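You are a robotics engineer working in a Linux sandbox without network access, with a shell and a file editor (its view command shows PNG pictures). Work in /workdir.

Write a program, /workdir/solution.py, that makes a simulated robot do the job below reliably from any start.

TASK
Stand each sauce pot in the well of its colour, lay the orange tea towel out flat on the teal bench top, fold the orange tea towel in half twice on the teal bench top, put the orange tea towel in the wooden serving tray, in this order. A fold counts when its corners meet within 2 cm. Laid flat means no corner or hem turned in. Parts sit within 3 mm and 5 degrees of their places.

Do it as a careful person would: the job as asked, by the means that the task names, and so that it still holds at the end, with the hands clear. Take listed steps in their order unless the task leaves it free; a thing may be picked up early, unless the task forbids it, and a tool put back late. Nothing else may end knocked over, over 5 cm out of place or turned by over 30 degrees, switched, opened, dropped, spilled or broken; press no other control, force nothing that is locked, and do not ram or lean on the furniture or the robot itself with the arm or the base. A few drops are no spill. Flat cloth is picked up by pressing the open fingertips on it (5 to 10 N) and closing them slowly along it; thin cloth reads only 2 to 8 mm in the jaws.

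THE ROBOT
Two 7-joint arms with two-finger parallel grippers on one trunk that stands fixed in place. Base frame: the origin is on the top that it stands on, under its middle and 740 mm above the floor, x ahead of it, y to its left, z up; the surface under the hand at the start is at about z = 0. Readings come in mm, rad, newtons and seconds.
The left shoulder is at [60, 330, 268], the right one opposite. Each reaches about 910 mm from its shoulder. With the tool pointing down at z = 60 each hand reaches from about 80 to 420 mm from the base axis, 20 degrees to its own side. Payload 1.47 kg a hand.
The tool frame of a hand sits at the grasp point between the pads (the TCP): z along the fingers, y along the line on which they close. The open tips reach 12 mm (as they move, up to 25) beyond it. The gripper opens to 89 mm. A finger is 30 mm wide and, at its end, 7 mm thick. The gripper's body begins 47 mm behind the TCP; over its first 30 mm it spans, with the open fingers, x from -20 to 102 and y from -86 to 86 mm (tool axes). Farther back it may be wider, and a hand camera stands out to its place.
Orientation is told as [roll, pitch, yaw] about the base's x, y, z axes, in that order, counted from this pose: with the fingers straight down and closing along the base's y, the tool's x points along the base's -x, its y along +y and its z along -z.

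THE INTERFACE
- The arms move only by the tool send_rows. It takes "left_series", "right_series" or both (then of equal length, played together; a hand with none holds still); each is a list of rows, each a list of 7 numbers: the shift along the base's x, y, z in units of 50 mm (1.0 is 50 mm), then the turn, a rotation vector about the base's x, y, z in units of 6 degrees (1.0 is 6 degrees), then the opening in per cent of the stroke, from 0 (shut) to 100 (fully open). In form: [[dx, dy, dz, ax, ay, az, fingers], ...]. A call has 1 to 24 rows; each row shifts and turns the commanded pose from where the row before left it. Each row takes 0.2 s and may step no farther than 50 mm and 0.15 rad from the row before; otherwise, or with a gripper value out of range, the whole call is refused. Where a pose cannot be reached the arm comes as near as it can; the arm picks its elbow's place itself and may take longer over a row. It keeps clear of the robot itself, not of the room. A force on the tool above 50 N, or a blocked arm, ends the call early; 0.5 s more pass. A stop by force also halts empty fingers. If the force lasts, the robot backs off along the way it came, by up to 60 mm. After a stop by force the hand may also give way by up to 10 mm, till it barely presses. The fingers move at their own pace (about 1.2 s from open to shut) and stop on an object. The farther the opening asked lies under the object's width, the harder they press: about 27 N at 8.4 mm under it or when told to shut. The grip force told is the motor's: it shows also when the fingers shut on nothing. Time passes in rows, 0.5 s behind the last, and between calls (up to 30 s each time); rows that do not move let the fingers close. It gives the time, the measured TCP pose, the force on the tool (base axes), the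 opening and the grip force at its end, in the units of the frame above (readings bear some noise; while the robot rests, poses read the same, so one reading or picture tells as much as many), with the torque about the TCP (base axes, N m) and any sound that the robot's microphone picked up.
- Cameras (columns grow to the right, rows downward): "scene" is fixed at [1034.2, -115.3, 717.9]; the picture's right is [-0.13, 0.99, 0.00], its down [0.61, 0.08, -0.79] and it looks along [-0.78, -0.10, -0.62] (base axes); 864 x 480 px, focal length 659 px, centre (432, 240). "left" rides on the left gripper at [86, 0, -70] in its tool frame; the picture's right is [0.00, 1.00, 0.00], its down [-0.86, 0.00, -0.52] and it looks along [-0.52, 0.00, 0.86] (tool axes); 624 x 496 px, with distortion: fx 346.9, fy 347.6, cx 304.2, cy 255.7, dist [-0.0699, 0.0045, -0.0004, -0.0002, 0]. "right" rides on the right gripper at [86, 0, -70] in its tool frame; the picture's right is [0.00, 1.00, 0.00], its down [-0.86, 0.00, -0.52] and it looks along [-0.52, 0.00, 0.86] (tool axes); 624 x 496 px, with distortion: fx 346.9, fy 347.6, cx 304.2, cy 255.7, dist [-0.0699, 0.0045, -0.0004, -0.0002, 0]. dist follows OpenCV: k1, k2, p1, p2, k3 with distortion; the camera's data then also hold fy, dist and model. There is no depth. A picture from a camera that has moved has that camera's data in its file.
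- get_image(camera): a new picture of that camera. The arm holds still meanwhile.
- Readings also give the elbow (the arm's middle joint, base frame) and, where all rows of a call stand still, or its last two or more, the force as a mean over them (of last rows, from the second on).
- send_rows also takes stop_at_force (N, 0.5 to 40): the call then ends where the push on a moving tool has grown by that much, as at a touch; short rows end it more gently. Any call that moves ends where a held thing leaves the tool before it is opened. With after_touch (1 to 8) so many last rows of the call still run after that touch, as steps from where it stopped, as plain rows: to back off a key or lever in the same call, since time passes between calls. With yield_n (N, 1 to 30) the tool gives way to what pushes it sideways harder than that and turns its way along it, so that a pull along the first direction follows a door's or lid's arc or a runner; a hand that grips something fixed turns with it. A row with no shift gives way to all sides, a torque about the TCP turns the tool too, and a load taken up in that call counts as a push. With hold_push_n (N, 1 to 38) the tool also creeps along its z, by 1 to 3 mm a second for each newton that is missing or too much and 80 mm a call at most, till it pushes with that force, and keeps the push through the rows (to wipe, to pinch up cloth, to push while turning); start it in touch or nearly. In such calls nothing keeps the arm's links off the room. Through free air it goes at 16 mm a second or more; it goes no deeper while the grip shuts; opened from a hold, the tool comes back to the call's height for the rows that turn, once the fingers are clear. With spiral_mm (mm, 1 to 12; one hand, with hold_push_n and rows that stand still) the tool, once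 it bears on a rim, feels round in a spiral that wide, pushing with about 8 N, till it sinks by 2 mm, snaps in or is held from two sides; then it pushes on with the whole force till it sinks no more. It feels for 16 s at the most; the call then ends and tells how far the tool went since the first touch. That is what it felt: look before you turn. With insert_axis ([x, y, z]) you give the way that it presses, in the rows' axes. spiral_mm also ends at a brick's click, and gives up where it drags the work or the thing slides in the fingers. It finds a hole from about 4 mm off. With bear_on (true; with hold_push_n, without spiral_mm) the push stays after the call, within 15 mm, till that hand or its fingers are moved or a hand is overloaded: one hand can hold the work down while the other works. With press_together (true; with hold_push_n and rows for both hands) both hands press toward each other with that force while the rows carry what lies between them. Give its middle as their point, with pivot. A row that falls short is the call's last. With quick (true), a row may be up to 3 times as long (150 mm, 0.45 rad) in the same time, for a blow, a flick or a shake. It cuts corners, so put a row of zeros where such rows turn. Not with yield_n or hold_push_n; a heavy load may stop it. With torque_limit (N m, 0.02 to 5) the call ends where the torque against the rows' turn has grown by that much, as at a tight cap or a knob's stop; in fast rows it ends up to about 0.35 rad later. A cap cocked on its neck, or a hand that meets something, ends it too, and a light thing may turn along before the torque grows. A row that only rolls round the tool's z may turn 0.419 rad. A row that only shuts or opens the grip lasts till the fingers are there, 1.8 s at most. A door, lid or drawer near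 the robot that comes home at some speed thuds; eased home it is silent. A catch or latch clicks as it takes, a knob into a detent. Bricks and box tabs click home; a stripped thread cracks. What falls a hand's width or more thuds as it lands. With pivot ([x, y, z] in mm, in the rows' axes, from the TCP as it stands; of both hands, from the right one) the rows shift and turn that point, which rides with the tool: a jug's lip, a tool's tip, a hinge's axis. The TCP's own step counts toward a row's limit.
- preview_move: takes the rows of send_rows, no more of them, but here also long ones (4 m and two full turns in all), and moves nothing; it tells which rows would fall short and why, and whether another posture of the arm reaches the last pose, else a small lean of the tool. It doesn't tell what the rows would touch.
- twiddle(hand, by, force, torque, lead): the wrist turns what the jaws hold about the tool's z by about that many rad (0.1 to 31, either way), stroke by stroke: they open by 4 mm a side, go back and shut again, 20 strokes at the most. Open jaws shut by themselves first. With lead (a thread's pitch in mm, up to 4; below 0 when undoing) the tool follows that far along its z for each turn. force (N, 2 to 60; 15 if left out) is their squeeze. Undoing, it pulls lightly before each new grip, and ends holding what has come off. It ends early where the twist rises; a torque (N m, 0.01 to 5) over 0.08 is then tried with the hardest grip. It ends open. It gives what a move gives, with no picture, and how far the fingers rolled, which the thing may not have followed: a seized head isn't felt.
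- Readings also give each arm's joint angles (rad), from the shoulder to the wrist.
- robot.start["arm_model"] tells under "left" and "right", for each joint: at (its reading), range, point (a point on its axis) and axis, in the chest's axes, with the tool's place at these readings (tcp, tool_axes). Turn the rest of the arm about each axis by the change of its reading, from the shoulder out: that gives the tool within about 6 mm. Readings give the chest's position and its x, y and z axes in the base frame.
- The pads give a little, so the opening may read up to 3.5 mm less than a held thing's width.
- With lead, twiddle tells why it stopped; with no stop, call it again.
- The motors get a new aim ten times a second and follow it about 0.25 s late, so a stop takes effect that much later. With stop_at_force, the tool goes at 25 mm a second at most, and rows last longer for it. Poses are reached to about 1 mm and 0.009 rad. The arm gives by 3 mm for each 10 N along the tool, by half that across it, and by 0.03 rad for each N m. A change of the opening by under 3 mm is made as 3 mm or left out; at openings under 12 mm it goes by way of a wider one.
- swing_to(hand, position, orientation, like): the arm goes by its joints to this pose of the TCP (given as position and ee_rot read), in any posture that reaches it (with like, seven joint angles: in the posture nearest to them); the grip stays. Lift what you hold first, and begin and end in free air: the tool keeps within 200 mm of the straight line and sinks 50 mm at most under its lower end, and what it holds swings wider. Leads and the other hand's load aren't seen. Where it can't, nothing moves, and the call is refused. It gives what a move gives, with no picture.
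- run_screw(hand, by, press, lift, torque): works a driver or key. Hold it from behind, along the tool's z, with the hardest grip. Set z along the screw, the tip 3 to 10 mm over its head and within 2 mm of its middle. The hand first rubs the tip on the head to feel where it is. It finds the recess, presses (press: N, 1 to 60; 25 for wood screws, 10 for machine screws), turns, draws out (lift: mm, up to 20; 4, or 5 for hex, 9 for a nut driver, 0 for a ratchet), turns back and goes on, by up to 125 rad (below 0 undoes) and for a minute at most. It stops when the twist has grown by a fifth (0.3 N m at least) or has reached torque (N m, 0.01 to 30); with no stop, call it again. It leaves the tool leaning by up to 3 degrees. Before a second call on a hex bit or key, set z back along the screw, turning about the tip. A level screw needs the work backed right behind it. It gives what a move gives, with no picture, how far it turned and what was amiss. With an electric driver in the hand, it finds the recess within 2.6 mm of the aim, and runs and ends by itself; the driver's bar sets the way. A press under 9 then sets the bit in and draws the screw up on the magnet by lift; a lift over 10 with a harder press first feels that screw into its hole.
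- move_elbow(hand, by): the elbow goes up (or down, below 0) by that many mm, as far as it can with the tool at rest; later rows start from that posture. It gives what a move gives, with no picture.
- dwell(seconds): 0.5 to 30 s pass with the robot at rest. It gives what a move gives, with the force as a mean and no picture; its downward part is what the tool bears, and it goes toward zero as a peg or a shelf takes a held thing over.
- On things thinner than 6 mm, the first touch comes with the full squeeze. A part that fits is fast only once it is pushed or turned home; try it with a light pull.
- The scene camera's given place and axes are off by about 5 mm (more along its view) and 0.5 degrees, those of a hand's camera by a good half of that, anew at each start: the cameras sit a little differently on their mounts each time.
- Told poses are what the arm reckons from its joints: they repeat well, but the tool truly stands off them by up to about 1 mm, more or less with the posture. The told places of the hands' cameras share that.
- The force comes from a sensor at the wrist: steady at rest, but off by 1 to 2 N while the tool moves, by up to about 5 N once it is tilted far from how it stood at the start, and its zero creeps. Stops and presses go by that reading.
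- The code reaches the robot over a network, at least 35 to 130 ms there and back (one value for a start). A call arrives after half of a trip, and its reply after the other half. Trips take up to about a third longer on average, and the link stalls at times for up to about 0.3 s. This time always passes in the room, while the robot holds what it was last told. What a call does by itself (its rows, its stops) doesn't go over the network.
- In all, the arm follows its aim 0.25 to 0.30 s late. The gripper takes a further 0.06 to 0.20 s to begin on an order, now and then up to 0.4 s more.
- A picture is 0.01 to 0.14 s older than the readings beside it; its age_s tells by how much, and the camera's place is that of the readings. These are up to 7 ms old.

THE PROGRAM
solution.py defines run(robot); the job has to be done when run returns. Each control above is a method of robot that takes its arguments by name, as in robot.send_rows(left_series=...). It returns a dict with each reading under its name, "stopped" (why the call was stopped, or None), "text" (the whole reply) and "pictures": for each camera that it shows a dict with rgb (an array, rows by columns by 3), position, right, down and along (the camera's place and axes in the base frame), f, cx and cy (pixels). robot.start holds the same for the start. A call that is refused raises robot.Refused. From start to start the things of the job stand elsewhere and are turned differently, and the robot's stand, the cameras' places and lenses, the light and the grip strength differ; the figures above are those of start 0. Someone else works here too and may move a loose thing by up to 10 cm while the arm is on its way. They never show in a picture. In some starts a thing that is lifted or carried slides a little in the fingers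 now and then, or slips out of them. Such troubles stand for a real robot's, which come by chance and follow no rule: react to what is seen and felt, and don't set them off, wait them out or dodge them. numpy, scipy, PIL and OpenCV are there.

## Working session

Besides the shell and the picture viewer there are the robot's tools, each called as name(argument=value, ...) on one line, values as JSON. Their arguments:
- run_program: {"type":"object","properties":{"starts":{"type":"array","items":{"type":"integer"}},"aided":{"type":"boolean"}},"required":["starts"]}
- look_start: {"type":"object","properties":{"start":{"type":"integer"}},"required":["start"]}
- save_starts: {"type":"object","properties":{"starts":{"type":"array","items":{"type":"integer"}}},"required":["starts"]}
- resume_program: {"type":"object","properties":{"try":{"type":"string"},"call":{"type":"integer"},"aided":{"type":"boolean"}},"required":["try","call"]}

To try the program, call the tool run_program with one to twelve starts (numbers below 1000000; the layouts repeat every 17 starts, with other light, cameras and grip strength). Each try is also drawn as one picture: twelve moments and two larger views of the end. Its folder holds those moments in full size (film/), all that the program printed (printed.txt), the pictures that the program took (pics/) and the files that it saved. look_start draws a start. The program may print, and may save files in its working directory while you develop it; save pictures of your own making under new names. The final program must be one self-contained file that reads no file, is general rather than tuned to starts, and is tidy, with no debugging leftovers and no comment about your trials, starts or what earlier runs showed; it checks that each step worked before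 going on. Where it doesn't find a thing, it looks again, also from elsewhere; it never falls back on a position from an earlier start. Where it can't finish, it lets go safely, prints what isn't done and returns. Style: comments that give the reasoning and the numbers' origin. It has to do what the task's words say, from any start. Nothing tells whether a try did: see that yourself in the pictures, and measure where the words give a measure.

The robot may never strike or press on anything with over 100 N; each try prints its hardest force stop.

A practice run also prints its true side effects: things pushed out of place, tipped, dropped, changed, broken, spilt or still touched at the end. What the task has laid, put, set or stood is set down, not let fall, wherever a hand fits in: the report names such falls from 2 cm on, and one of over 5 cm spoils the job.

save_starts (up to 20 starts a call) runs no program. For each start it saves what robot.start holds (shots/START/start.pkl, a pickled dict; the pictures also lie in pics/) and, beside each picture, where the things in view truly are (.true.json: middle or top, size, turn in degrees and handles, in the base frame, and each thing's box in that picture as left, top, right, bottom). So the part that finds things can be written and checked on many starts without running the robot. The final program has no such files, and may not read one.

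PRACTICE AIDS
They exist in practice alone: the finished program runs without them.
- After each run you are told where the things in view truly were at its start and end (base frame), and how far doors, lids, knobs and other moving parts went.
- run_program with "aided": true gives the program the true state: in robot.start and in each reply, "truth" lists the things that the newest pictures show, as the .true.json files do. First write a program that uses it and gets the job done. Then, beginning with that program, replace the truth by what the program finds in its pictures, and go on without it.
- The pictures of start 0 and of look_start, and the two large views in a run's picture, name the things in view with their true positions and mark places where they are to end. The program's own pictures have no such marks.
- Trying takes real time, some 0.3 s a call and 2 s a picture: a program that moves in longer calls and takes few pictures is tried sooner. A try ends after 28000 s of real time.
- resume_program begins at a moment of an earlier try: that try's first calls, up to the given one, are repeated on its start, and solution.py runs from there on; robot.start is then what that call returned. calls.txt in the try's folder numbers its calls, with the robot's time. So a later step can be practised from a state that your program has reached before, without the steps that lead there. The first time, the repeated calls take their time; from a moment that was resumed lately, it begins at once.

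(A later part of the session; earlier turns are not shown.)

```bash
cd /workdir; cat dev/p1t_see.py; cat dev/p2_room.py
```

```text
# --------------------------------------------------------- finding the towel

LONG, SHORT = 398.0, 268.0   # the towel's sides, measured in pictures of it lying flat

# The sides point away from the corner; the cloth lies anticlockwise from the first.
Corner = namedtuple("Corner", "place sides angle crooked")
Tip = namedtuple("Tip", "place spot plain")


def disc(radius):
    return cv2.getStructuringElement(cv2.MORPH_ELLIPSE, (2 * radius + 1,) * 2)


def find_heap(views, bench, tray):
    """The crumpled towel as two posts to keep off, a wide low and a narrow high one."""
    grid = Grid(bench.min(axis=0), bench.max(axis=0), 4.0)
    orange = (grid.share(views, "orange", 25.0) > 0.3) & (depth_in(tray.footprint, grid.xy) < -10)
    points = outline(ndimage.binary_opening(ndimage.binary_closing(orange, iterations=3), iterations=2))
    if len(points) < 40:
        return []
    middle, radius = cv2.minEnclosingCircle(grid.place(points[:, ::-1]).astype(np.float32))
    return [(*middle, 0.9 * radius, 0, 40), (*middle, 0.5 * radius, 0, 90)]


class Outline:
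    """The towel's outline on a level plane, from one picture: a point every 2 mm,
    anticlockwise. `free` tells where bare bench shows just outside it, so that it is
    the cloth's edge there and not the edge of something that hides the cloth."""

    def __init__(self, view, bench, tray, z=2.0):
        self.view = view
        grid = Grid(bench.min(axis=0), bench.max(axis=0), 1.5)
        allowed = depth_in(bench, grid.xy) > 0
        if tray is not None:
            # Wood is close to the towel's colour, so all that the tray hides is left out.
            foot, eye = tray.footprint, view.origin
            tops = eye[:2] + (foot - eye[:2]) * eye[2] / (eye[2] - WALL_Z)
            allowed &= depth_in(cv2.convexHull(np.r_[foot, tops].astype(np.float32))[:, 0], grid.xy) < -6
        orange, cloth = (((view.sample(view.mask[m], at(grid.xy, z)) > 0.5) & allowed).astype(np.uint8)
                         for m in ("orange", "cloth"))
        # The pale stripes count only beside orange: the arms have nearly their colour.
        orange = cv2.morphologyEx(orange, cv2.MORPH_OPEN, np.ones((2, 2), np.uint8)) & orange
        mask = cv2.morphologyEx(orange, cv2.MORPH_CLOSE, disc(6)) | cloth & cv2.dilate(orange, disc(7))
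        mask = cv2.morphologyEx(mask, cv2.MORPH_CLOSE, disc(2))
        border = outline(cv2.morphologyEx(mask, cv2.MORPH_OPEN, disc(2)))
        self.found = len(border) > 60
        if not self.found:
            return
        self.cells = grid.xy[cv2.fillPoly(np.zeros_like(mask), [border], 1) > 0]
        self.area = len(self.cells) * grid.cell ** 2
        self.middle = self.cells.mean(axis=0)
        points = ndimage.gaussian_filter1d(grid.place(border[:, ::-1]), 1.0, axis=0, mode="wrap")
        if cv2.contourArea(points.astype(np.float32), oriented=True) < 0:
            points = points[::-1]
        run = np.cumsum(np.linalg.norm(points - np.roll(points, 1, axis=0), axis=1))
        even = np.arange(0.0, run[-1], 2.0)
        points = np.stack([np.interp(even, run, c, period=run[-1]) for c in points.T], axis=1)
        along = np.roll(points, -2, axis=0) - np.roll(points, 2, axis=0)
        outward = -left_of(along) / np.maximum(np.linalg.norm(along, axis=1, keepdims=True), 1e-6)
        self.points = points + grid.cell / 2 * outward   # the border ran through the cells' middles
        teal = view.sample(view.mask["teal"], at(self.points + 6 * outward, z))
        self.free = ndimage.uniform_filter1d(teal, 7, mode="wrap") > 0.35

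    @cached_property
    def corners(self):
        """Where the outline turns outward by 35 degrees or more within 30 mm either way."""
        points, count = self.points, len(self.points)
        ahead, behind = (np.roll(points, k, axis=0) - points for k in (-15, 15))
        angles = np.degrees(np.arctan2(*behind.T[::-1]) - np.arctan2(*ahead.T[::-1])) % 360
        sharpest = ndimage.minimum_filter1d(angles, 25, mode="wrap")
        corners = []
        for i in np.nonzero((angles == sharpest) & (angles < 145))[0]:
            if self.free[(i + np.arange(-18, 19)) % count].mean() < 0.85:
                continue
            lines, crooked = [], 0.0
            for sign in (1, -1):
                part = points[(i + sign * np.arange(3, 26)) % count]
                side = np.linalg.svd(part - part.mean(axis=0))[2][0]
                lines.append((part.mean(axis=0), side * np.sign(side @ (part[-1] - part[0]))))
                crooked += float(np.std(part @ left_of(side)))
            (p, a), (q, b) = lines
            meet = p + a * np.linalg.lstsq(np.c_[a, -b], q - p, rcond=None)[0][0]
            corners.append(Corner(meet if dist(meet, points[i]) < 12 else points[i], (a, b),
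                                  (heading(b) - heading(a)) % 360, crooked))
        return corners

    @cached_property
    def box(self):
        """The tightest rectangle round it: middle, direction of the long side, size."""
        middle, size, yaw = cv2.minAreaRect(self.points.astype(np.float32))
        return np.array(middle), yaw + 90 * (size[0] < size[1]), np.array(sorted(size, reverse=True))

    @cached_property
    def gaps(self):
        """How far the cloth stays from each corner of that rectangle."""
        return np.linalg.norm(rectangle(*self.box)[:, None] - self.points, axis=2).min(axis=1)

    def tip(self, way, near=None):
        """The end that lies farthest along `way`, of those within 60 mm of `near` if that
        is given: its place, the middle of the cloth 28 mm in from it, and whether it is
        in plain view."""
        astray = 0 if near is None else np.linalg.norm(self.points - near, axis=1) > 60
        i = (self.points @ way - 1e4 * astray).argmax()
        ring = self.cells[np.abs(np.linalg.norm(self.cells - self.points[i], axis=1) - 28) < 6]
        plain = self.free[(i + np.arange(-10, 11)) % len(self.free)].mean() > 0.6
        return Tip(self.points[i], ring.mean(axis=0) if len(ring) else self.middle, plain)


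# ------------------------------------------------- keeping clear of the room

# The fence stands about 205 mm behind the origin. Poses are chosen so that an upright
# elbow stays before the first x; no move is made that takes it past the second.
REAR_PLANNED, REAR_NEVER = -135.0, -180.0


def tip_length(gap):
    """How far the fingertips reach beyond the TCP. The fingers swing on 55 mm links:
    12 mm when open and at most 25, as the interface says."""
    return np.sqrt(55.0 ** 2 - (35.5 - (STROKE - gap) / 2) ** 2) - 30.0


def elbow_rear(x, sideways):
    """The rearmost x of the elbow's housing, which reaches 60 mm round the joint and
    120 mm along its axis; `sideways` is that axis' x."""
    return x - 60.0 - 60.0 * np.abs(sideways)


def hand_points(gap):
    """Points on the outside of the hand, in its tool frame."""
    tip, half = tip_length(gap), gap / 2
    blocks = [((-15, 0, 15), (half, half + 8), (tip, tip - 20)),       # pads
              ((-15, 15), (half + 20,), (tip - 42,)),                  # finger roots
              ((-20, 20), (half + 42,), (-47, -77)),                   # knuckles
              ((70, 86, 102), (0, 20), (-47, -90)),                    # camera
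              ((-38, 38), (0, 55), (-80, -150)),                       # body
              ((-70,), (20,), (-85, -130)),                            # box on its back
              ((-45, 45), (25,), (-200, -260)), ((0,), (50,), (-200, -260))]   # wrist
    points = np.array([p for block in blocks for p in itertools.product(*block)], float)
    return np.r_[points, points * [1, -1, 1]]


class Room(Arms):
    """The arms together with what is known of the bench and the things on it."""

    def __init__(self, robot):
        super().__init__(robot)
        self.bench, self.tray, self.heap = None, None, []
        self.pots = {}                                        # colour: (place, height of its foot)
        self.load = dict.fromkeys(HANDS, np.zeros((0, 3)))    # a held pot, in the tool frame

    def posts(self, without=()):
        """Upright cylinders to keep off, as rows of x, y, radius, bottom, top."""
        posts = [(0, 0, 52, 0, 60), (20, 0, 40, 55, 112), (-70, 0, 40, 55, 112),
                 (-15, 0, 28, 0, 900)]                        # the mast between the arms
        for x, y, _ in self.shoulder.values():
            posts += [(x, y, 64, 0, 14), (x, y, 48, 0, 200), (x, y, 78, 190, 330)]
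        posts += [(*place, POT_RADIUS, 0, foot + POT_HEIGHT)
                  for colour, (place, foot) in self.pots.items() if colour not in without]
        return np.array(posts + ([] if "towel" in without else self.heap), float)

    def room_at(self, points, without=()):
        """The least distance from the points to the posts and the tray."""
        posts, z = self.posts(without), points[:, 2:]
        aside = np.linalg.norm(points[:, None, :2] - posts[:, :2], axis=2) - posts[:, 2]
        room = np.max([aside, z - posts[:, 4], posts[:, 3] - z], axis=0).min()
        for shape, top in ((self.tray.footprint, RIM_Z), (self.tray.box, WALL_Z)) if self.tray else ():
            room = min(room, np.maximum(-depth_in(shape, points), z[:, 0] - top).min())
        return float(room)

    def clearance(self, pose, gap, without=()):
        return self.room_at(pose.p + hand_points(gap) @ pose.axes.T, without)

    def wrist(self, hand, pose):
        """The wrist joint as seen from the shoulder. It lies 247 mm behind the TCP and
        76 mm to the side, in the upright plane of the arm (arm_model)."""
        along = pose.axes[:, 2]
        flange = pose.p - 247.0 * along - self.shoulder[hand]
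        return flange + 76.0 * unit(np.cross(np.cross(UP, flange), along))

    def stretch(self, hand, pose):
        return float(np.linalg.norm(self.wrist(hand, pose)))

    def rear(self, hand, pose):
        """How far back the elbow reaches when it stands over the line from shoulder to
        wrist; the upper arm is 298 mm long and the forearm 351 mm (arm_model)."""
        wrist = self.wrist(hand, pose)
        span, level = np.linalg.norm(wrist), np.linalg.norm(wrist[:2])
        opened = np.arccos(np.clip((298.0 ** 2 + span ** 2 - 351.0 ** 2) / (2 * 298.0 * span), -1, 1))
        out = 298.0 * np.cos(np.arctan2(wrist[2], level) + opened)
        return elbow_rear(self.shoulder[hand][0] + out * wrist[0] / level, wrist[1] / level)

    def in_reach(self, hand, pose):
        """The arm spans 134 to 648 mm. Folded up, or with its wrist over its own foot, it
        pushes its elbow back toward the fence. The robot keeps a wrist 180 mm from the
        other arm's shoulder."""
        wrist = self.wrist(hand, pose)
        return (160 < np.linalg.norm(wrist) < 628 and wrist[:2] @ direction(self.bearing(hand, pose.p)) > 60
                and abs(self.twist(hand, pose)) < 155 and self.rear(hand, pose) > REAR_PLANNED
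                and dist((pose.p - 200 * pose.axes[:, 2])[:2], self.shoulder[other(hand)][:2]) > 190)

    def route(self, hand, start, goal, z=0.0, near=190.0):
        """Way points on an arc round the hand's own shoulder, at the height z or more:
        a straight line might pass too near the arm's foot."""
        ends = [np.array([dist(p.p[:2], self.shoulder[hand][:2]), self.bearing(hand, p.p),
                          self.twist(hand, p), max(p.p[2], z), *p.lean]) for p in (start, goal)]
        legs = max(1 if near < 200 else 2, int(np.ceil(abs(ends[1][1] - ends[0][1]) / 28.0)))
        way = []
        for k in range(legs + 1):
            radius, bearing, twist, height, *lean = ends[0] + (ends[1] - ends[0]) * k / legs
            radius = max(radius, near) if 0 < k < legs else radius
            place = self.shoulder[hand][:2] + radius * direction(bearing)
            way.append(Pose(at(place, height), bearing + 180 + twist, lean))
        return way[0 if start.p[2] < z - 3 else 1:] + ([goal] if goal.p[2] < z else [])

    def along(self, hand, start, way):
        """Poses every 30 mm or 15 degrees along the way points."""
        poses = []
        for a, b in zip([start] + way, way):
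            a, b = self.unwound(hand, a), self.unwound(hand, b)
            count = int(max(dist(a.p, b.p) / 30, abs(a.yaw - b.yaw) / 15)) + 2
            poses += [a.toward(b, s) for s in np.linspace(0, 1, count)[1:]]
        return poses

    def clear_route(self, hand, start, goal, gap, load, without=()):
        """The lowest route on which the hand, and the tool-frame points of its `load`,
        keep 12 mm off everything, or as much as they have at its ends; else None."""
        points = np.r_[hand_points(gap), load]

        def room(pose):
            return self.room_at(pose.p + points @ pose.axes.T, without)

        need = min(12.0, room(start) - 1, room(goal) - 1)
        back = min(REAR_PLANNED, self.rear(hand, start), self.rear(hand, goal)) - 12
        for z, near in itertools.product((0.0, 115.0, 150.0, 190.0, 260.0), (190.0, 280.0, 380.0)):
            way = self.route(hand, start, goal, z, near)
            if all(room(p) > need and self.rear(hand, p) > back for p in self.along(hand, start, way)):
                return way
        return None

    def foresee(self, hand, joints, poses):
        """For the arm following the poses from these joints: how far back its elbow
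        reaches at each, and a cost that is under 1.5 where the elbow stays upright, off
        the fence and every joint off its stop."""
        chain = self.chain[hand]
        track = chain.follow(joints, poses)
        points, axes = (np.array(part) for part in zip(*(chain.state(q)[:2] for q in track)))
        rear = elbow_rear(points[:, 3, 0], axes[:, 3, 0])
        elbow, wrist = (points[:, k, :2] - points[0, 0, :2] for k in (3, 5))
        aside = (elbow * left_of(wrist)).sum(axis=1) / np.linalg.norm(wrist, axis=1)
        spare = np.minimum(track - chain.range[:, 0], chain.range[:, 1] - track).min(axis=1)
        cost = ((np.maximum(REAR_PLANNED - rear, 0) / 15) ** 2 + (aside / 100) ** 2
                + (track[:, 2] / 1.2) ** 2 + (np.maximum(0.15 - spare, 0) / 0.06) ** 2)
        return rear, float(cost.max())

    def prepare(self, hand, way):
        """Where the hand is in free air, swivels the elbow to the posture from which the
        arm follows the way best. Returns the cost that is left."""
        here = self.pose(hand)
        poses = self.along(hand, here, way)
        body = here.p + np.r_[hand_points(self.gap[hand]), self.load[hand]] @ here.axes.T
        room = min(self.room_at(body), body[:, 2].min(), 50.0)
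        for _ in range(3):
            cost = self.foresee(hand, self.joints(hand), poses)[1]
            if cost < 1.5 or room < 20:
                break
            options = [(self.foresee(hand, q, poses)[1], q) for q in self.chain[hand].swivels(self.joints(hand), room / 2)]
            least, like = min(options, key=lambda o: o[0], default=(cost, None))
            if least > cost - 0.6 or not self.swing(hand, here, like):
                break
            LOG("   swivel", hand, cost, least, self.off(hand, here))
            cost = least
        return cost

    def move(self, paths, step=48.0, **options):
        for hand, path in paths.items():
            poses = self.along(hand, self.pose(hand), [path] if isinstance(path, Pose) else list(path))
            rear = self.foresee(hand, self.joints(hand), poses)[0]
            if rear.min() < min(REAR_NEVER, rear[0] - 3):
                LOG("   FENCE", hand, rear[0], rear.min(), poses[0].p, poses[-1].p)
                return "the elbow would meet the fence"
        return super().move(paths, step, **options)

    def travel(self, hand, goal, step=48.0, without=()):
        """Takes the hand to the goal if there is a way; tells whether it got there. A way
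        that no one posture serves is taken leg by leg."""
        if self.off(hand, goal) < 2:
            return True
        way = self.clear_route(hand, self.pose(hand), goal, self.gap[hand], self.load[hand], without)
        if way is None:
            return False
        legs = [way] if self.prepare(hand, way) < 2.5 else [[pose] for pose in way]
        for leg in legs:
            if len(legs) > 1:
                self.prepare(hand, leg)
            if not self.reaches({hand: leg}) or self.move({hand: leg}, step):
                return False
        return self.off(hand, goal) < 8

    def rest_pose(self, hand):
        """High up on the hand's own side, out of the other hand's way and view."""
        bearing = 48.0 * np.sign(self.shoulder[hand][1])
        return Pose(at(self.shoulder[hand][:2] + 400 * direction(bearing), 380), bearing + 180)

    def park(self, hand):
        goal = self.rest_pose(hand)
        if self.off(hand, goal) > 15 and not self.travel(hand, goal):
            here = self.pose(hand)
            self.move({hand: here.moved(-80 * here.axes[:, 2])})
            self.swing(hand, goal)

    def viewpoint(self, hand, target, distance, twist, lean=0.0):
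        """A pose whose camera has the target at that distance, 18 degrees off the
        fingers' direction: in the upper part of the picture, clear of the fingers."""
        pose = Pose(np.zeros(3), self.bearing(hand, target) + 180 + twist, (lean, 0))
        sight = np.array([86.0, 0, -70]) + distance * np.array([-0.31, 0, 0.95])
        return pose.to(target - pose.axes @ sight)

    def look_at(self, hand, target, distance, twists=(0, 50, -50, 100, -100)):
        """A picture of the target from the first viewpoint that the hand can take."""
        for lean, twist in itertools.product((0, 20, -20, -40), twists):
            pose = self.viewpoint(hand, target, distance, twist, lean)
            if (self.in_reach(hand, pose) and self.clearance(pose, self.gap[hand]) > 10
                    and self.travel(hand, pose)):
                return self.look(hand)
        return None

    def nearer_hand(self, place):
        return min(HANDS, key=lambda h: dist(place[:2], self.shoulder[h][:2]))


def other(hand):
    return HANDS[1 - HANDS.index(hand)]
```

```bash
cd /workdir; cat dev/p3_pots.py
```

```text
# --------------------------------------------------------------- the survey

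SURE = 0.8   # pots score 0.85 or more, other patches 0.72 or less


class Survey(Room):
    """Finds the bench and the things on it, and how the hands' cameras are mounted."""

    def __init__(self, robot):
        super().__init__(robot)
        self.well_colours = None

    @property
    def wells(self):
        return dict(zip(self.well_colours, self.tray.wells))

    def stands(self, colour):
        return colour in self.pots and dist(self.pots[colour][0], self.wells[colour]) < 5

    def set_tray(self, tray):
        """The pots that stand in their wells go where the tray goes."""
        standing = [c for c in COLOURS if self.well_colours and self.stands(c)]
        self.tray = tray
        self.pots.update({c: (self.wells[c], FLOOR_Z) for c in standing})

    def overviews(self, back=False):
        """Pictures of the whole bench from 500 mm up, each hand sweeping its half;
        with `back`, from other places, which show what lies behind the arms' feet."""
        stations = ([(400, 50, 175, 14), (400, 330, 180, 14), (410, 400, 180, -12), (330, 570, 195, 14)] if not back else
                    [(260, 70, 150, 0), (470, 200, 180, -10), (140, 640, 235, 0)])
        views = []
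        self.gap = dict.fromkeys(HANDS, STROKE)
        for pair in zip(stations, stations[::-1]):
            goals = {h: Pose((x, side * y, 430), side * yaw, (lean, 0))
                     for h, side, (x, y, yaw, lean) in zip(HANDS, (1, -1), pair)}
            ways = {h: self.route(h, self.pose(h), goals[h]) for h in HANDS}
            for hand in HANDS:
                self.prepare(hand, ways[hand])
            self.move(ways)
            views += [self.look(h) for h in HANDS]
        return views

    def survey(self):
        """Looks for everything afresh; where something is missing, from other places too."""
        if self.bench is None:
            # The arms may start with the wrist near its stop, so they first swing to a
            # plain posture, the one farther out first so that the other finds room.
            for hand in sorted(HANDS, key=lambda h: -self.pose(h).p[1] * self.shoulder[h][1]):
                self.swing(hand, Pose((400, self.shoulder[hand][1], 430), 180, (14, 0)))
        else:
            for hand in sorted(HANDS, key=lambda h: self.pose(h).p[1] * self.shoulder[h][1]):
                self.park(hand)
        views, tray = [], None
        for back in (False, True):
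            views += self.overviews(back)
            bench = find_bench(views) if self.bench is None else self.bench
            tray = None if bench is None else find_tray(views, bench)
            if tray is None:
                continue
            # This search is good to 8 mm; a closer measure within that still holds.
            if self.tray is None or np.abs(tray.footprint - self.tray.footprint).max() > 12:
                self.set_tray(tray)
            self.bench = bench
            self.heap = find_heap(views, bench, self.tray)
            self.note_pots(views)
            if self.heap and len(self.pots) == len(COLOURS):
                break
        LOG("survey", self.now["time"], self.bench, tray and (tray.middle, tray.yaw), self.heap, list(self.pots.items()))
        if tray is None:
            raise GiveUp("the tray was not found")

    def bench_places(self, step):
        places = Grid(self.bench.min(axis=0), self.bench.max(axis=0), step).xy.reshape(-1, 2)
        return places[depth_in(self.bench, places) > 0]

    def note_pots(self, views):
        places = self.bench_places(4.0)
        in_tray = depth_in(self.tray.footprint, places) > 0
        for colour in COLOURS:
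            if self.well_colours and self.stands(colour):
                continue
            self.pots.pop(colour, None)
            for region, foot in ((places[~in_tray], 0.0), (places[in_tray], FLOOR_Z)):
                found = [f for f in (find_pot(v, colour, region, foot) for v in views) if f[0] > SURE]
                if found and colour not in self.pots:
                    best = max(found, key=lambda f: f[0])[1]
                    self.pots[colour] = np.median([p for _, p in found if dist(p, best) < 20], axis=0), foot

    def sightings(self, hand, target, find):
        """What `find` makes of up to three close pictures, the hand turned three ways."""
        self.park(other(hand))
        self.gap[hand] = STROKE
        sides = [(-80, -55, -110), (0, 25, -25), (80, 55, 110)]
        if self.twist(hand, self.pose(hand)) > 0:
            sides.reverse()
        views = (self.look_at(hand, target, 235, twists) for twists in sides)
        found = [(view, find(view)) for view in views if view is not None]
        return [(view, places) for view, places in found if places is not None]

    def calibrate_on_wells(self, hand):
        """Finds this hand's camera mount, and with it the wells to half a millimetre."""
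        def rims(view):
            places, scores = find_rims(view, self.tray)
            return places if scores.min() > 0.05 else None

        seen = self.sightings(hand, at(self.tray.wells.mean(axis=0), RIM_Z), rims)
        if len(seen) < 2:
            return False
        mount, x, misfit = fit_mount(seen, RIM_Z, lambda x: Tray(x[:2], x[2]).wells,
                                     np.r_[self.tray.middle, self.tray.yaw])
        LOG("mount wells", hand, len(seen), mount, misfit)
        if misfit > 1.5:
            return False
        self.mount[hand], self.tray = mount, Tray(x[:2], x[2])
        votes = sum(rim_votes(*sighting) for sighting in seen)
        self.well_colours = [COLOURS[k] for k in optimize.linear_sum_assignment(-votes)[1]]
        return True

    def calibrate_on_pot(self, hand, colour):
        old, foot = self.pots[colour]

        def lid(view):
            score, place = find_pot(view, colour, square(old, 20), foot)
            return place[None] if score > SURE else None

        seen = self.sightings(hand, at(old, foot + POT_HEIGHT), lid)
        if len(seen) < 2:
            return False
        mount, place, misfit = fit_mount(seen, foot + POT_HEIGHT, lambda x: x[None], old)
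        LOG("mount pot", hand, len(seen), mount, misfit)
        if misfit > 1.5:
            return False
        self.mount[hand], self.pots[colour] = mount, (place, foot)
        return True

    def calibrate(self):
        """The wells are the best marks; a hand that is too far from them uses a pot."""
        first = self.nearer_hand(self.tray.wells.mean(axis=0))
        for _ in range(3):
            if self.calibrate_on_wells(first):
                break
            self.survey()
        else:
            raise GiveUp("the wells were not found")
        hand = other(first)
        foot = self.shoulder[hand][:2]
        if dist(self.tray.wells.mean(axis=0), foot) > 620 or not self.calibrate_on_wells(hand):
            handy = sorted(self.pots, key=lambda c: abs(dist(self.pots[c][0], foot) - 380))
            any(self.calibrate_on_pot(hand, colour) for colour in handy[:2])


# ------------------------------------------------------------------ the pots

POT_GAP, RELEASE_GAP = 56.0, 45.0   # 10 mm a side to take a pot, 5 mm to let it go
GRASP_Z = 46.0                      # the pads' middle over the pot's foot: above the tray's wall


def pot_pose(place, foot, yaw, lean):
    """The hand round a pot; the pads' middle lies 10 mm beyond the TCP. The hand leans
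    only about the line on which it closes, so the pads stay upright."""
    pose = Pose(np.zeros(3), yaw, (lean, 0))
    return pose.to(at(place, foot + GRASP_Z) - 10 * pose.axes[:, 2])


def pot_points(lean):
    """The foot of a held pot, in the tool frame."""
    pose = pot_pose(np.zeros(2), 0.0, 0.0, lean)
    return (at(POT_RADIUS * direction(np.arange(0.0, 360.0, 45.0)), 0.0) - pose.p) @ pose.axes


class PotJob(Survey):
    """Stands the pots in their wells."""

    def __init__(self, robot):
        super().__init__(robot)
        self.failed = set()   # (colour, hand, lean) with which the arm did not get through

    def holds(self, hand, colour, place, foot, lean, gap):
        """The best ways, with their costs, to have the hand round the pot at this place."""
        options = []
        # The robot lets a hand near the other arm's foot or behind the mast only in some postures.
        cramped = (max(0.0, 200 - dist(place, self.shoulder[other(hand)][:2]))
                   + max(0.0, 130 - place[0]) * (place[1] * self.shoulder[hand][1] < 0)) / 12
        for twist in np.arange(-150.0, 151.0, 10.0):
            pose = pot_pose(place, foot, self.bearing(hand, place) + 180 + twist, lean)
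            above = self.approach(pose)
            if self.in_reach(hand, pose) and self.in_reach(hand, above):
                room = min(self.clearance(p, gap, (colour, "towel")) for p in (pose, pose.toward(above, 0.5), above))
                if room > 3:
                    options.append((abs(twist) / 60 + 25 / min(room, 25) + cramped, pose))
        return sorted(options, key=lambda o: o[0])[:8:3]

    @staticmethod
    def approach(pose):
        return pose.moved(-75 * pose.axes[:, 2])

    def plan(self, colour, place, foot):
        """Finds a hand and its poses to take the pot from where it stands to the place."""
        plans = []
        for hand, lean in itertools.product(HANDS, (0, 15, -15, 30, -30, 42, -42)):
            takes = self.holds(hand, colour, *self.pots[colour], lean, POT_GAP)
            sets = self.holds(hand, colour, place, foot, lean, RELEASE_GAP) if takes else []
            cost = abs(lean) / 8 + 10 * ((colour, hand, lean) in self.failed)
            plans += [(cost + a + b + max(self.stretch(hand, p) for p in (take, put)) / 300, hand, take, put)
                      for a, take in takes for b, put in sets]
        for _, hand, take, put in sorted(plans, key=lambda p: p[0])[:40]:
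            if (self.clear_route(hand, self.pose(hand), self.approach(take), POT_GAP, self.load[hand])
                    and self.clear_route(hand, take.moved(25 * UP), put.moved(30 * UP), 35,
                                         pot_points(take.lean[0]), (colour,))):
                return hand, take, put
        return None

    def relay_plan(self, colour):
        """Where no one grip serves both ends, the pot first goes to a free spot from which
        the hand nearer the well can take it with any lean."""
        start, well = self.pots[colour][0], self.wells[colour]
        foot = self.shoulder[self.nearer_hand(well)][:2]
        spots = [p for p in self.bench_places(30.0)
                 if 270 < dist(p, foot) < 540 and dist(p, start) > 60 and p[0] > 170
                 and depth_in(self.bench, p) > 70 and self.room_at(at(p, 10)[None], (colour,)) > 55]
        for spot in sorted(spots, key=lambda p: dist(p, start) + 0.5 * dist(p, well))[:40:8]:
            plan = self.plan(colour, spot, 0.0)
            if plan:
                return plan
        raise GiveUp("no way was found to reach the %s pot" % colour)

    def has_pot(self, hand):
        return 29 < self.opening(hand) < 38

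    def take_pot(self, colour, hand, take):
        """Looks once more from just above, since the pot may have been moved, and grips it.
        Returns the pose in which it was gripped, or None."""
        self.park(other(hand))
        self.gap[hand] = POT_GAP
        if not self.travel(hand, self.approach(take)):
            self.failed.add((colour, hand, take.lean[0]))
            self.park(hand)
            return None
        old, foot = self.pots.pop(colour)
        view = self.look(hand)
        # Before an arm's white foot, only the sides of the white pot stand out.
        for span, enough in ((130, SURE), (8, 0.25)):
            score, place = find_pot(view, colour, square(old, span), foot)
            LOG("take", colour, hand, score, place, old, TRUE(self, colour))
            if score > enough:
                break
        else:
            self.failed.add((colour, hand, take.lean[0]))
            return None
        if dist(place, old) > 15:
            self.pots[colour] = place, foot
            return None
        take = pot_pose(place, foot, take.yaw, take.lean[0])
        way = [take.moved(-45 * take.axes[:, 2]), take]
        self.prepare(hand, way + [take.moved(75 * UP)])
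        if self.reaches({hand: way}) and not self.move({hand: way}, 25.0):
            self.settle(hand, take)
            self.grip({hand: 0.0})
            if self.has_pot(hand):
                self.load[hand] = pot_points(take.lean[0])
                self.move({hand: take.moved(25 * UP)}, 25.0)
                return take
        self.failed.add((colour, hand, take.lean[0]))
        self.let_go(hand, POT_GAP)
        return None

    def let_go(self, hand, gap=RELEASE_GAP):
        self.grip({hand: gap})
        self.load[hand] = np.zeros((0, 3))
        self.move({hand: self.approach(self.pose(hand))}, 30.0)

    def carry(self, hand, goal):
        return self.travel(hand, goal, 35.0) and self.has_pot(hand)

    def lower(self, hand, goal):
        """Lowers the held pot till it bears; tells how far above the goal the hand is then.
        Brushing a well's wall stays under 10 N."""
        self.move({hand: goal.moved(-1.5 * UP)}, 5.0, stop_at_force=10.0)
        LOG("lowered", self.pose(hand).p - goal.p, self.force(hand), bool(self.now["stopped"]))
        return self.pose(hand).p[2] - goal.p[2]

    def set_down(self, colour, hand, put):
        """Stands the held pot on the bench or on the tray's floor, and lets it go."""
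        if self.carry(hand, put.moved(20 * UP)):
            self.lower(hand, put)
            pads = put.p + 10 * put.axes[:, 2]
            self.pots[colour] = pads[:2], round(pads[2] - GRASP_Z)
        elif self.has_pot(hand):
            return False
        self.let_go(hand)
        return True

    def sight_well(self, colour, hand, put):
        """Holds the pot so that the camera sees the well just past it, 12 degrees off the
        fingers' direction. Returns the well's place and how far the pot has slid, or None."""
        well = self.wells[colour]
        hovers = []
        for turn, depth, aside in itertools.product((0, 45, -45, 90, -90), (190.0, 225.0, 260.0), (0.21, 0.1)):
            hover = Pose(put.p, put.yaw + turn, put.lean)
            hover = hover.to(at(well, RIM_Z) - hover.axes @ (86 - aside * depth, 0, depth - 70))
            if hover.p[2] > 138 and self.in_reach(hand, hover):
                hovers.append(hover)
        for hover in hovers[:10:3]:
            if self.carry(hand, hover):
                break
            if not self.has_pot(hand):
                return None
        else:
            LOG("no hover")
            return (well, 0.0) if self.carry(hand, put.moved(70 * UP)) else None
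        view, pose = self.look(hand), self.pose(hand)
        rim, score = climb(lambda p: rim_score(view, p), well, 9.0)
        pads = pose.p + 10 * pose.axes[:, 2]
        drop = pot_drop(view, pads[:2], pads[2] - GRASP_Z)
        LOG("rim", colour, rim - well, score, rim_votes(view, rim[None])[0], "drop", drop, pads - (0, 0, 16), TRUE(self, colour))
        if score < 0.05 or COLOURS[rim_votes(view, rim[None]).argmax()] != colour:
            return None
        self.set_tray(Tray(self.tray.middle + rim - well, self.tray.yaw))
        return rim, drop

    def insert(self, colour, hand, put):
        """Takes the held pot into its well; tells whether it stands there."""
        for _ in range(3):
            sighted = self.sight_well(colour, hand, put)
            if sighted is None:
                return False
            well, drop = sighted
            goal = pot_pose(well, FLOOR_Z, put.yaw, put.lean[0])
            over = goal.moved((24 + drop) * UP)
            way = [goal.moved((70 + drop) * UP), over]
            self.prepare(hand, way + [goal, self.approach(goal)])
            if not self.reaches({hand: way + [goal]}) or self.move({hand: way}, 25.0):
                return False
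            self.settle(hand, over)
            # The well is 18 mm deep, so a pot that bears within 8 mm of the floor is in it.
            # One that has slid down in the fingers bears sooner: there the wall is felt for.
            seated = self.lower(hand, goal) <= 8
            if not seated and self.has_pot(hand):
                self.send({hand: [[0.0] * 7] * 4}, hold_push_n=8.0, spiral_mm=5.0, insert_axis=[0, 0, -1])
                high = self.pose(hand).p[2] - goal.p[2]
                seated = high <= 8 or high - drop <= 8 and "two sides" in self.now["text"]
                LOG("spiral", high, self.now["text"][:200])
            if seated and self.has_pot(hand):
                self.let_go(hand)
                self.pots[colour] = well, FLOOR_Z
                return True
            self.move({hand: self.pose(hand).moved(70 * UP)}, 25.0)
        return False

    def move_pot(self, colour):
        """One step toward the well: into it, or else to a spot from where that is possible."""
        plan = self.plan(colour, self.wells[colour], FLOOR_Z)
        hand, take, put = plan or self.relay_plan(colour)
        LOG("plan" if plan else "relay", colour, hand, take.p, take.yaw, take.lean[0], put.p, put.yaw, self.now["time"])
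        origin = self.take_pot(colour, hand, take)
        if origin is None or (self.insert if plan else self.set_down)(colour, hand, put):
            return
        # The way was blocked, the tray has moved or the pot has slipped out.
        self.failed.add((colour, hand, take.lean[0]))
        if not self.has_pot(hand):
            self.let_go(hand)
        elif not self.set_down(colour, hand, origin):
            raise GiveUp("the arm is held up with the %s pot" % colour)
        self.survey()

    def check_pots(self):
        """Looks at the wells and forgets every pot that is not seen in its own."""
        hand = self.nearer_hand(self.tray.wells.mean(axis=0))
        self.park(other(hand))
        self.gap[hand] = STROKE
        view = self.look_at(hand, at(self.tray.wells.mean(axis=0), FLOOR_Z + POT_HEIGHT), 260)
        for colour, well in self.wells.items() if view else ():
            score, place = find_pot(view, colour, square(well, 12), FLOOR_Z)
            LOG("check", colour, score, place is not None and place - well)
            if score < 0.5 or dist(place, well) > 7:
                del self.pots[colour]
        return all(map(self.stands, COLOURS))

    def stand_pots(self):
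        self.calibrate()
        for _ in range(24):   # eight moves at the most if all goes well
            todo = [c for c in COLOURS if not self.stands(c)]
            if not todo and self.check_pots():
                return
            if len(self.pots) < len(COLOURS):
                self.survey()
            todo = [c for c in self.pots if not self.stands(c)]
            if todo:
                # A well near an arm's foot needs a leaning hand, so it is filled
                # while its neighbours are empty.
                self.move_pot(min(todo, key=lambda c: min(dist(self.wells[c], s[:2]) for s in self.shoulder.values())))
            elif len(self.pots) < len(COLOURS):
                break
        raise GiveUp("not in their wells: " + ", ".join(c for c in COLOURS if not self.stands(c)))
```

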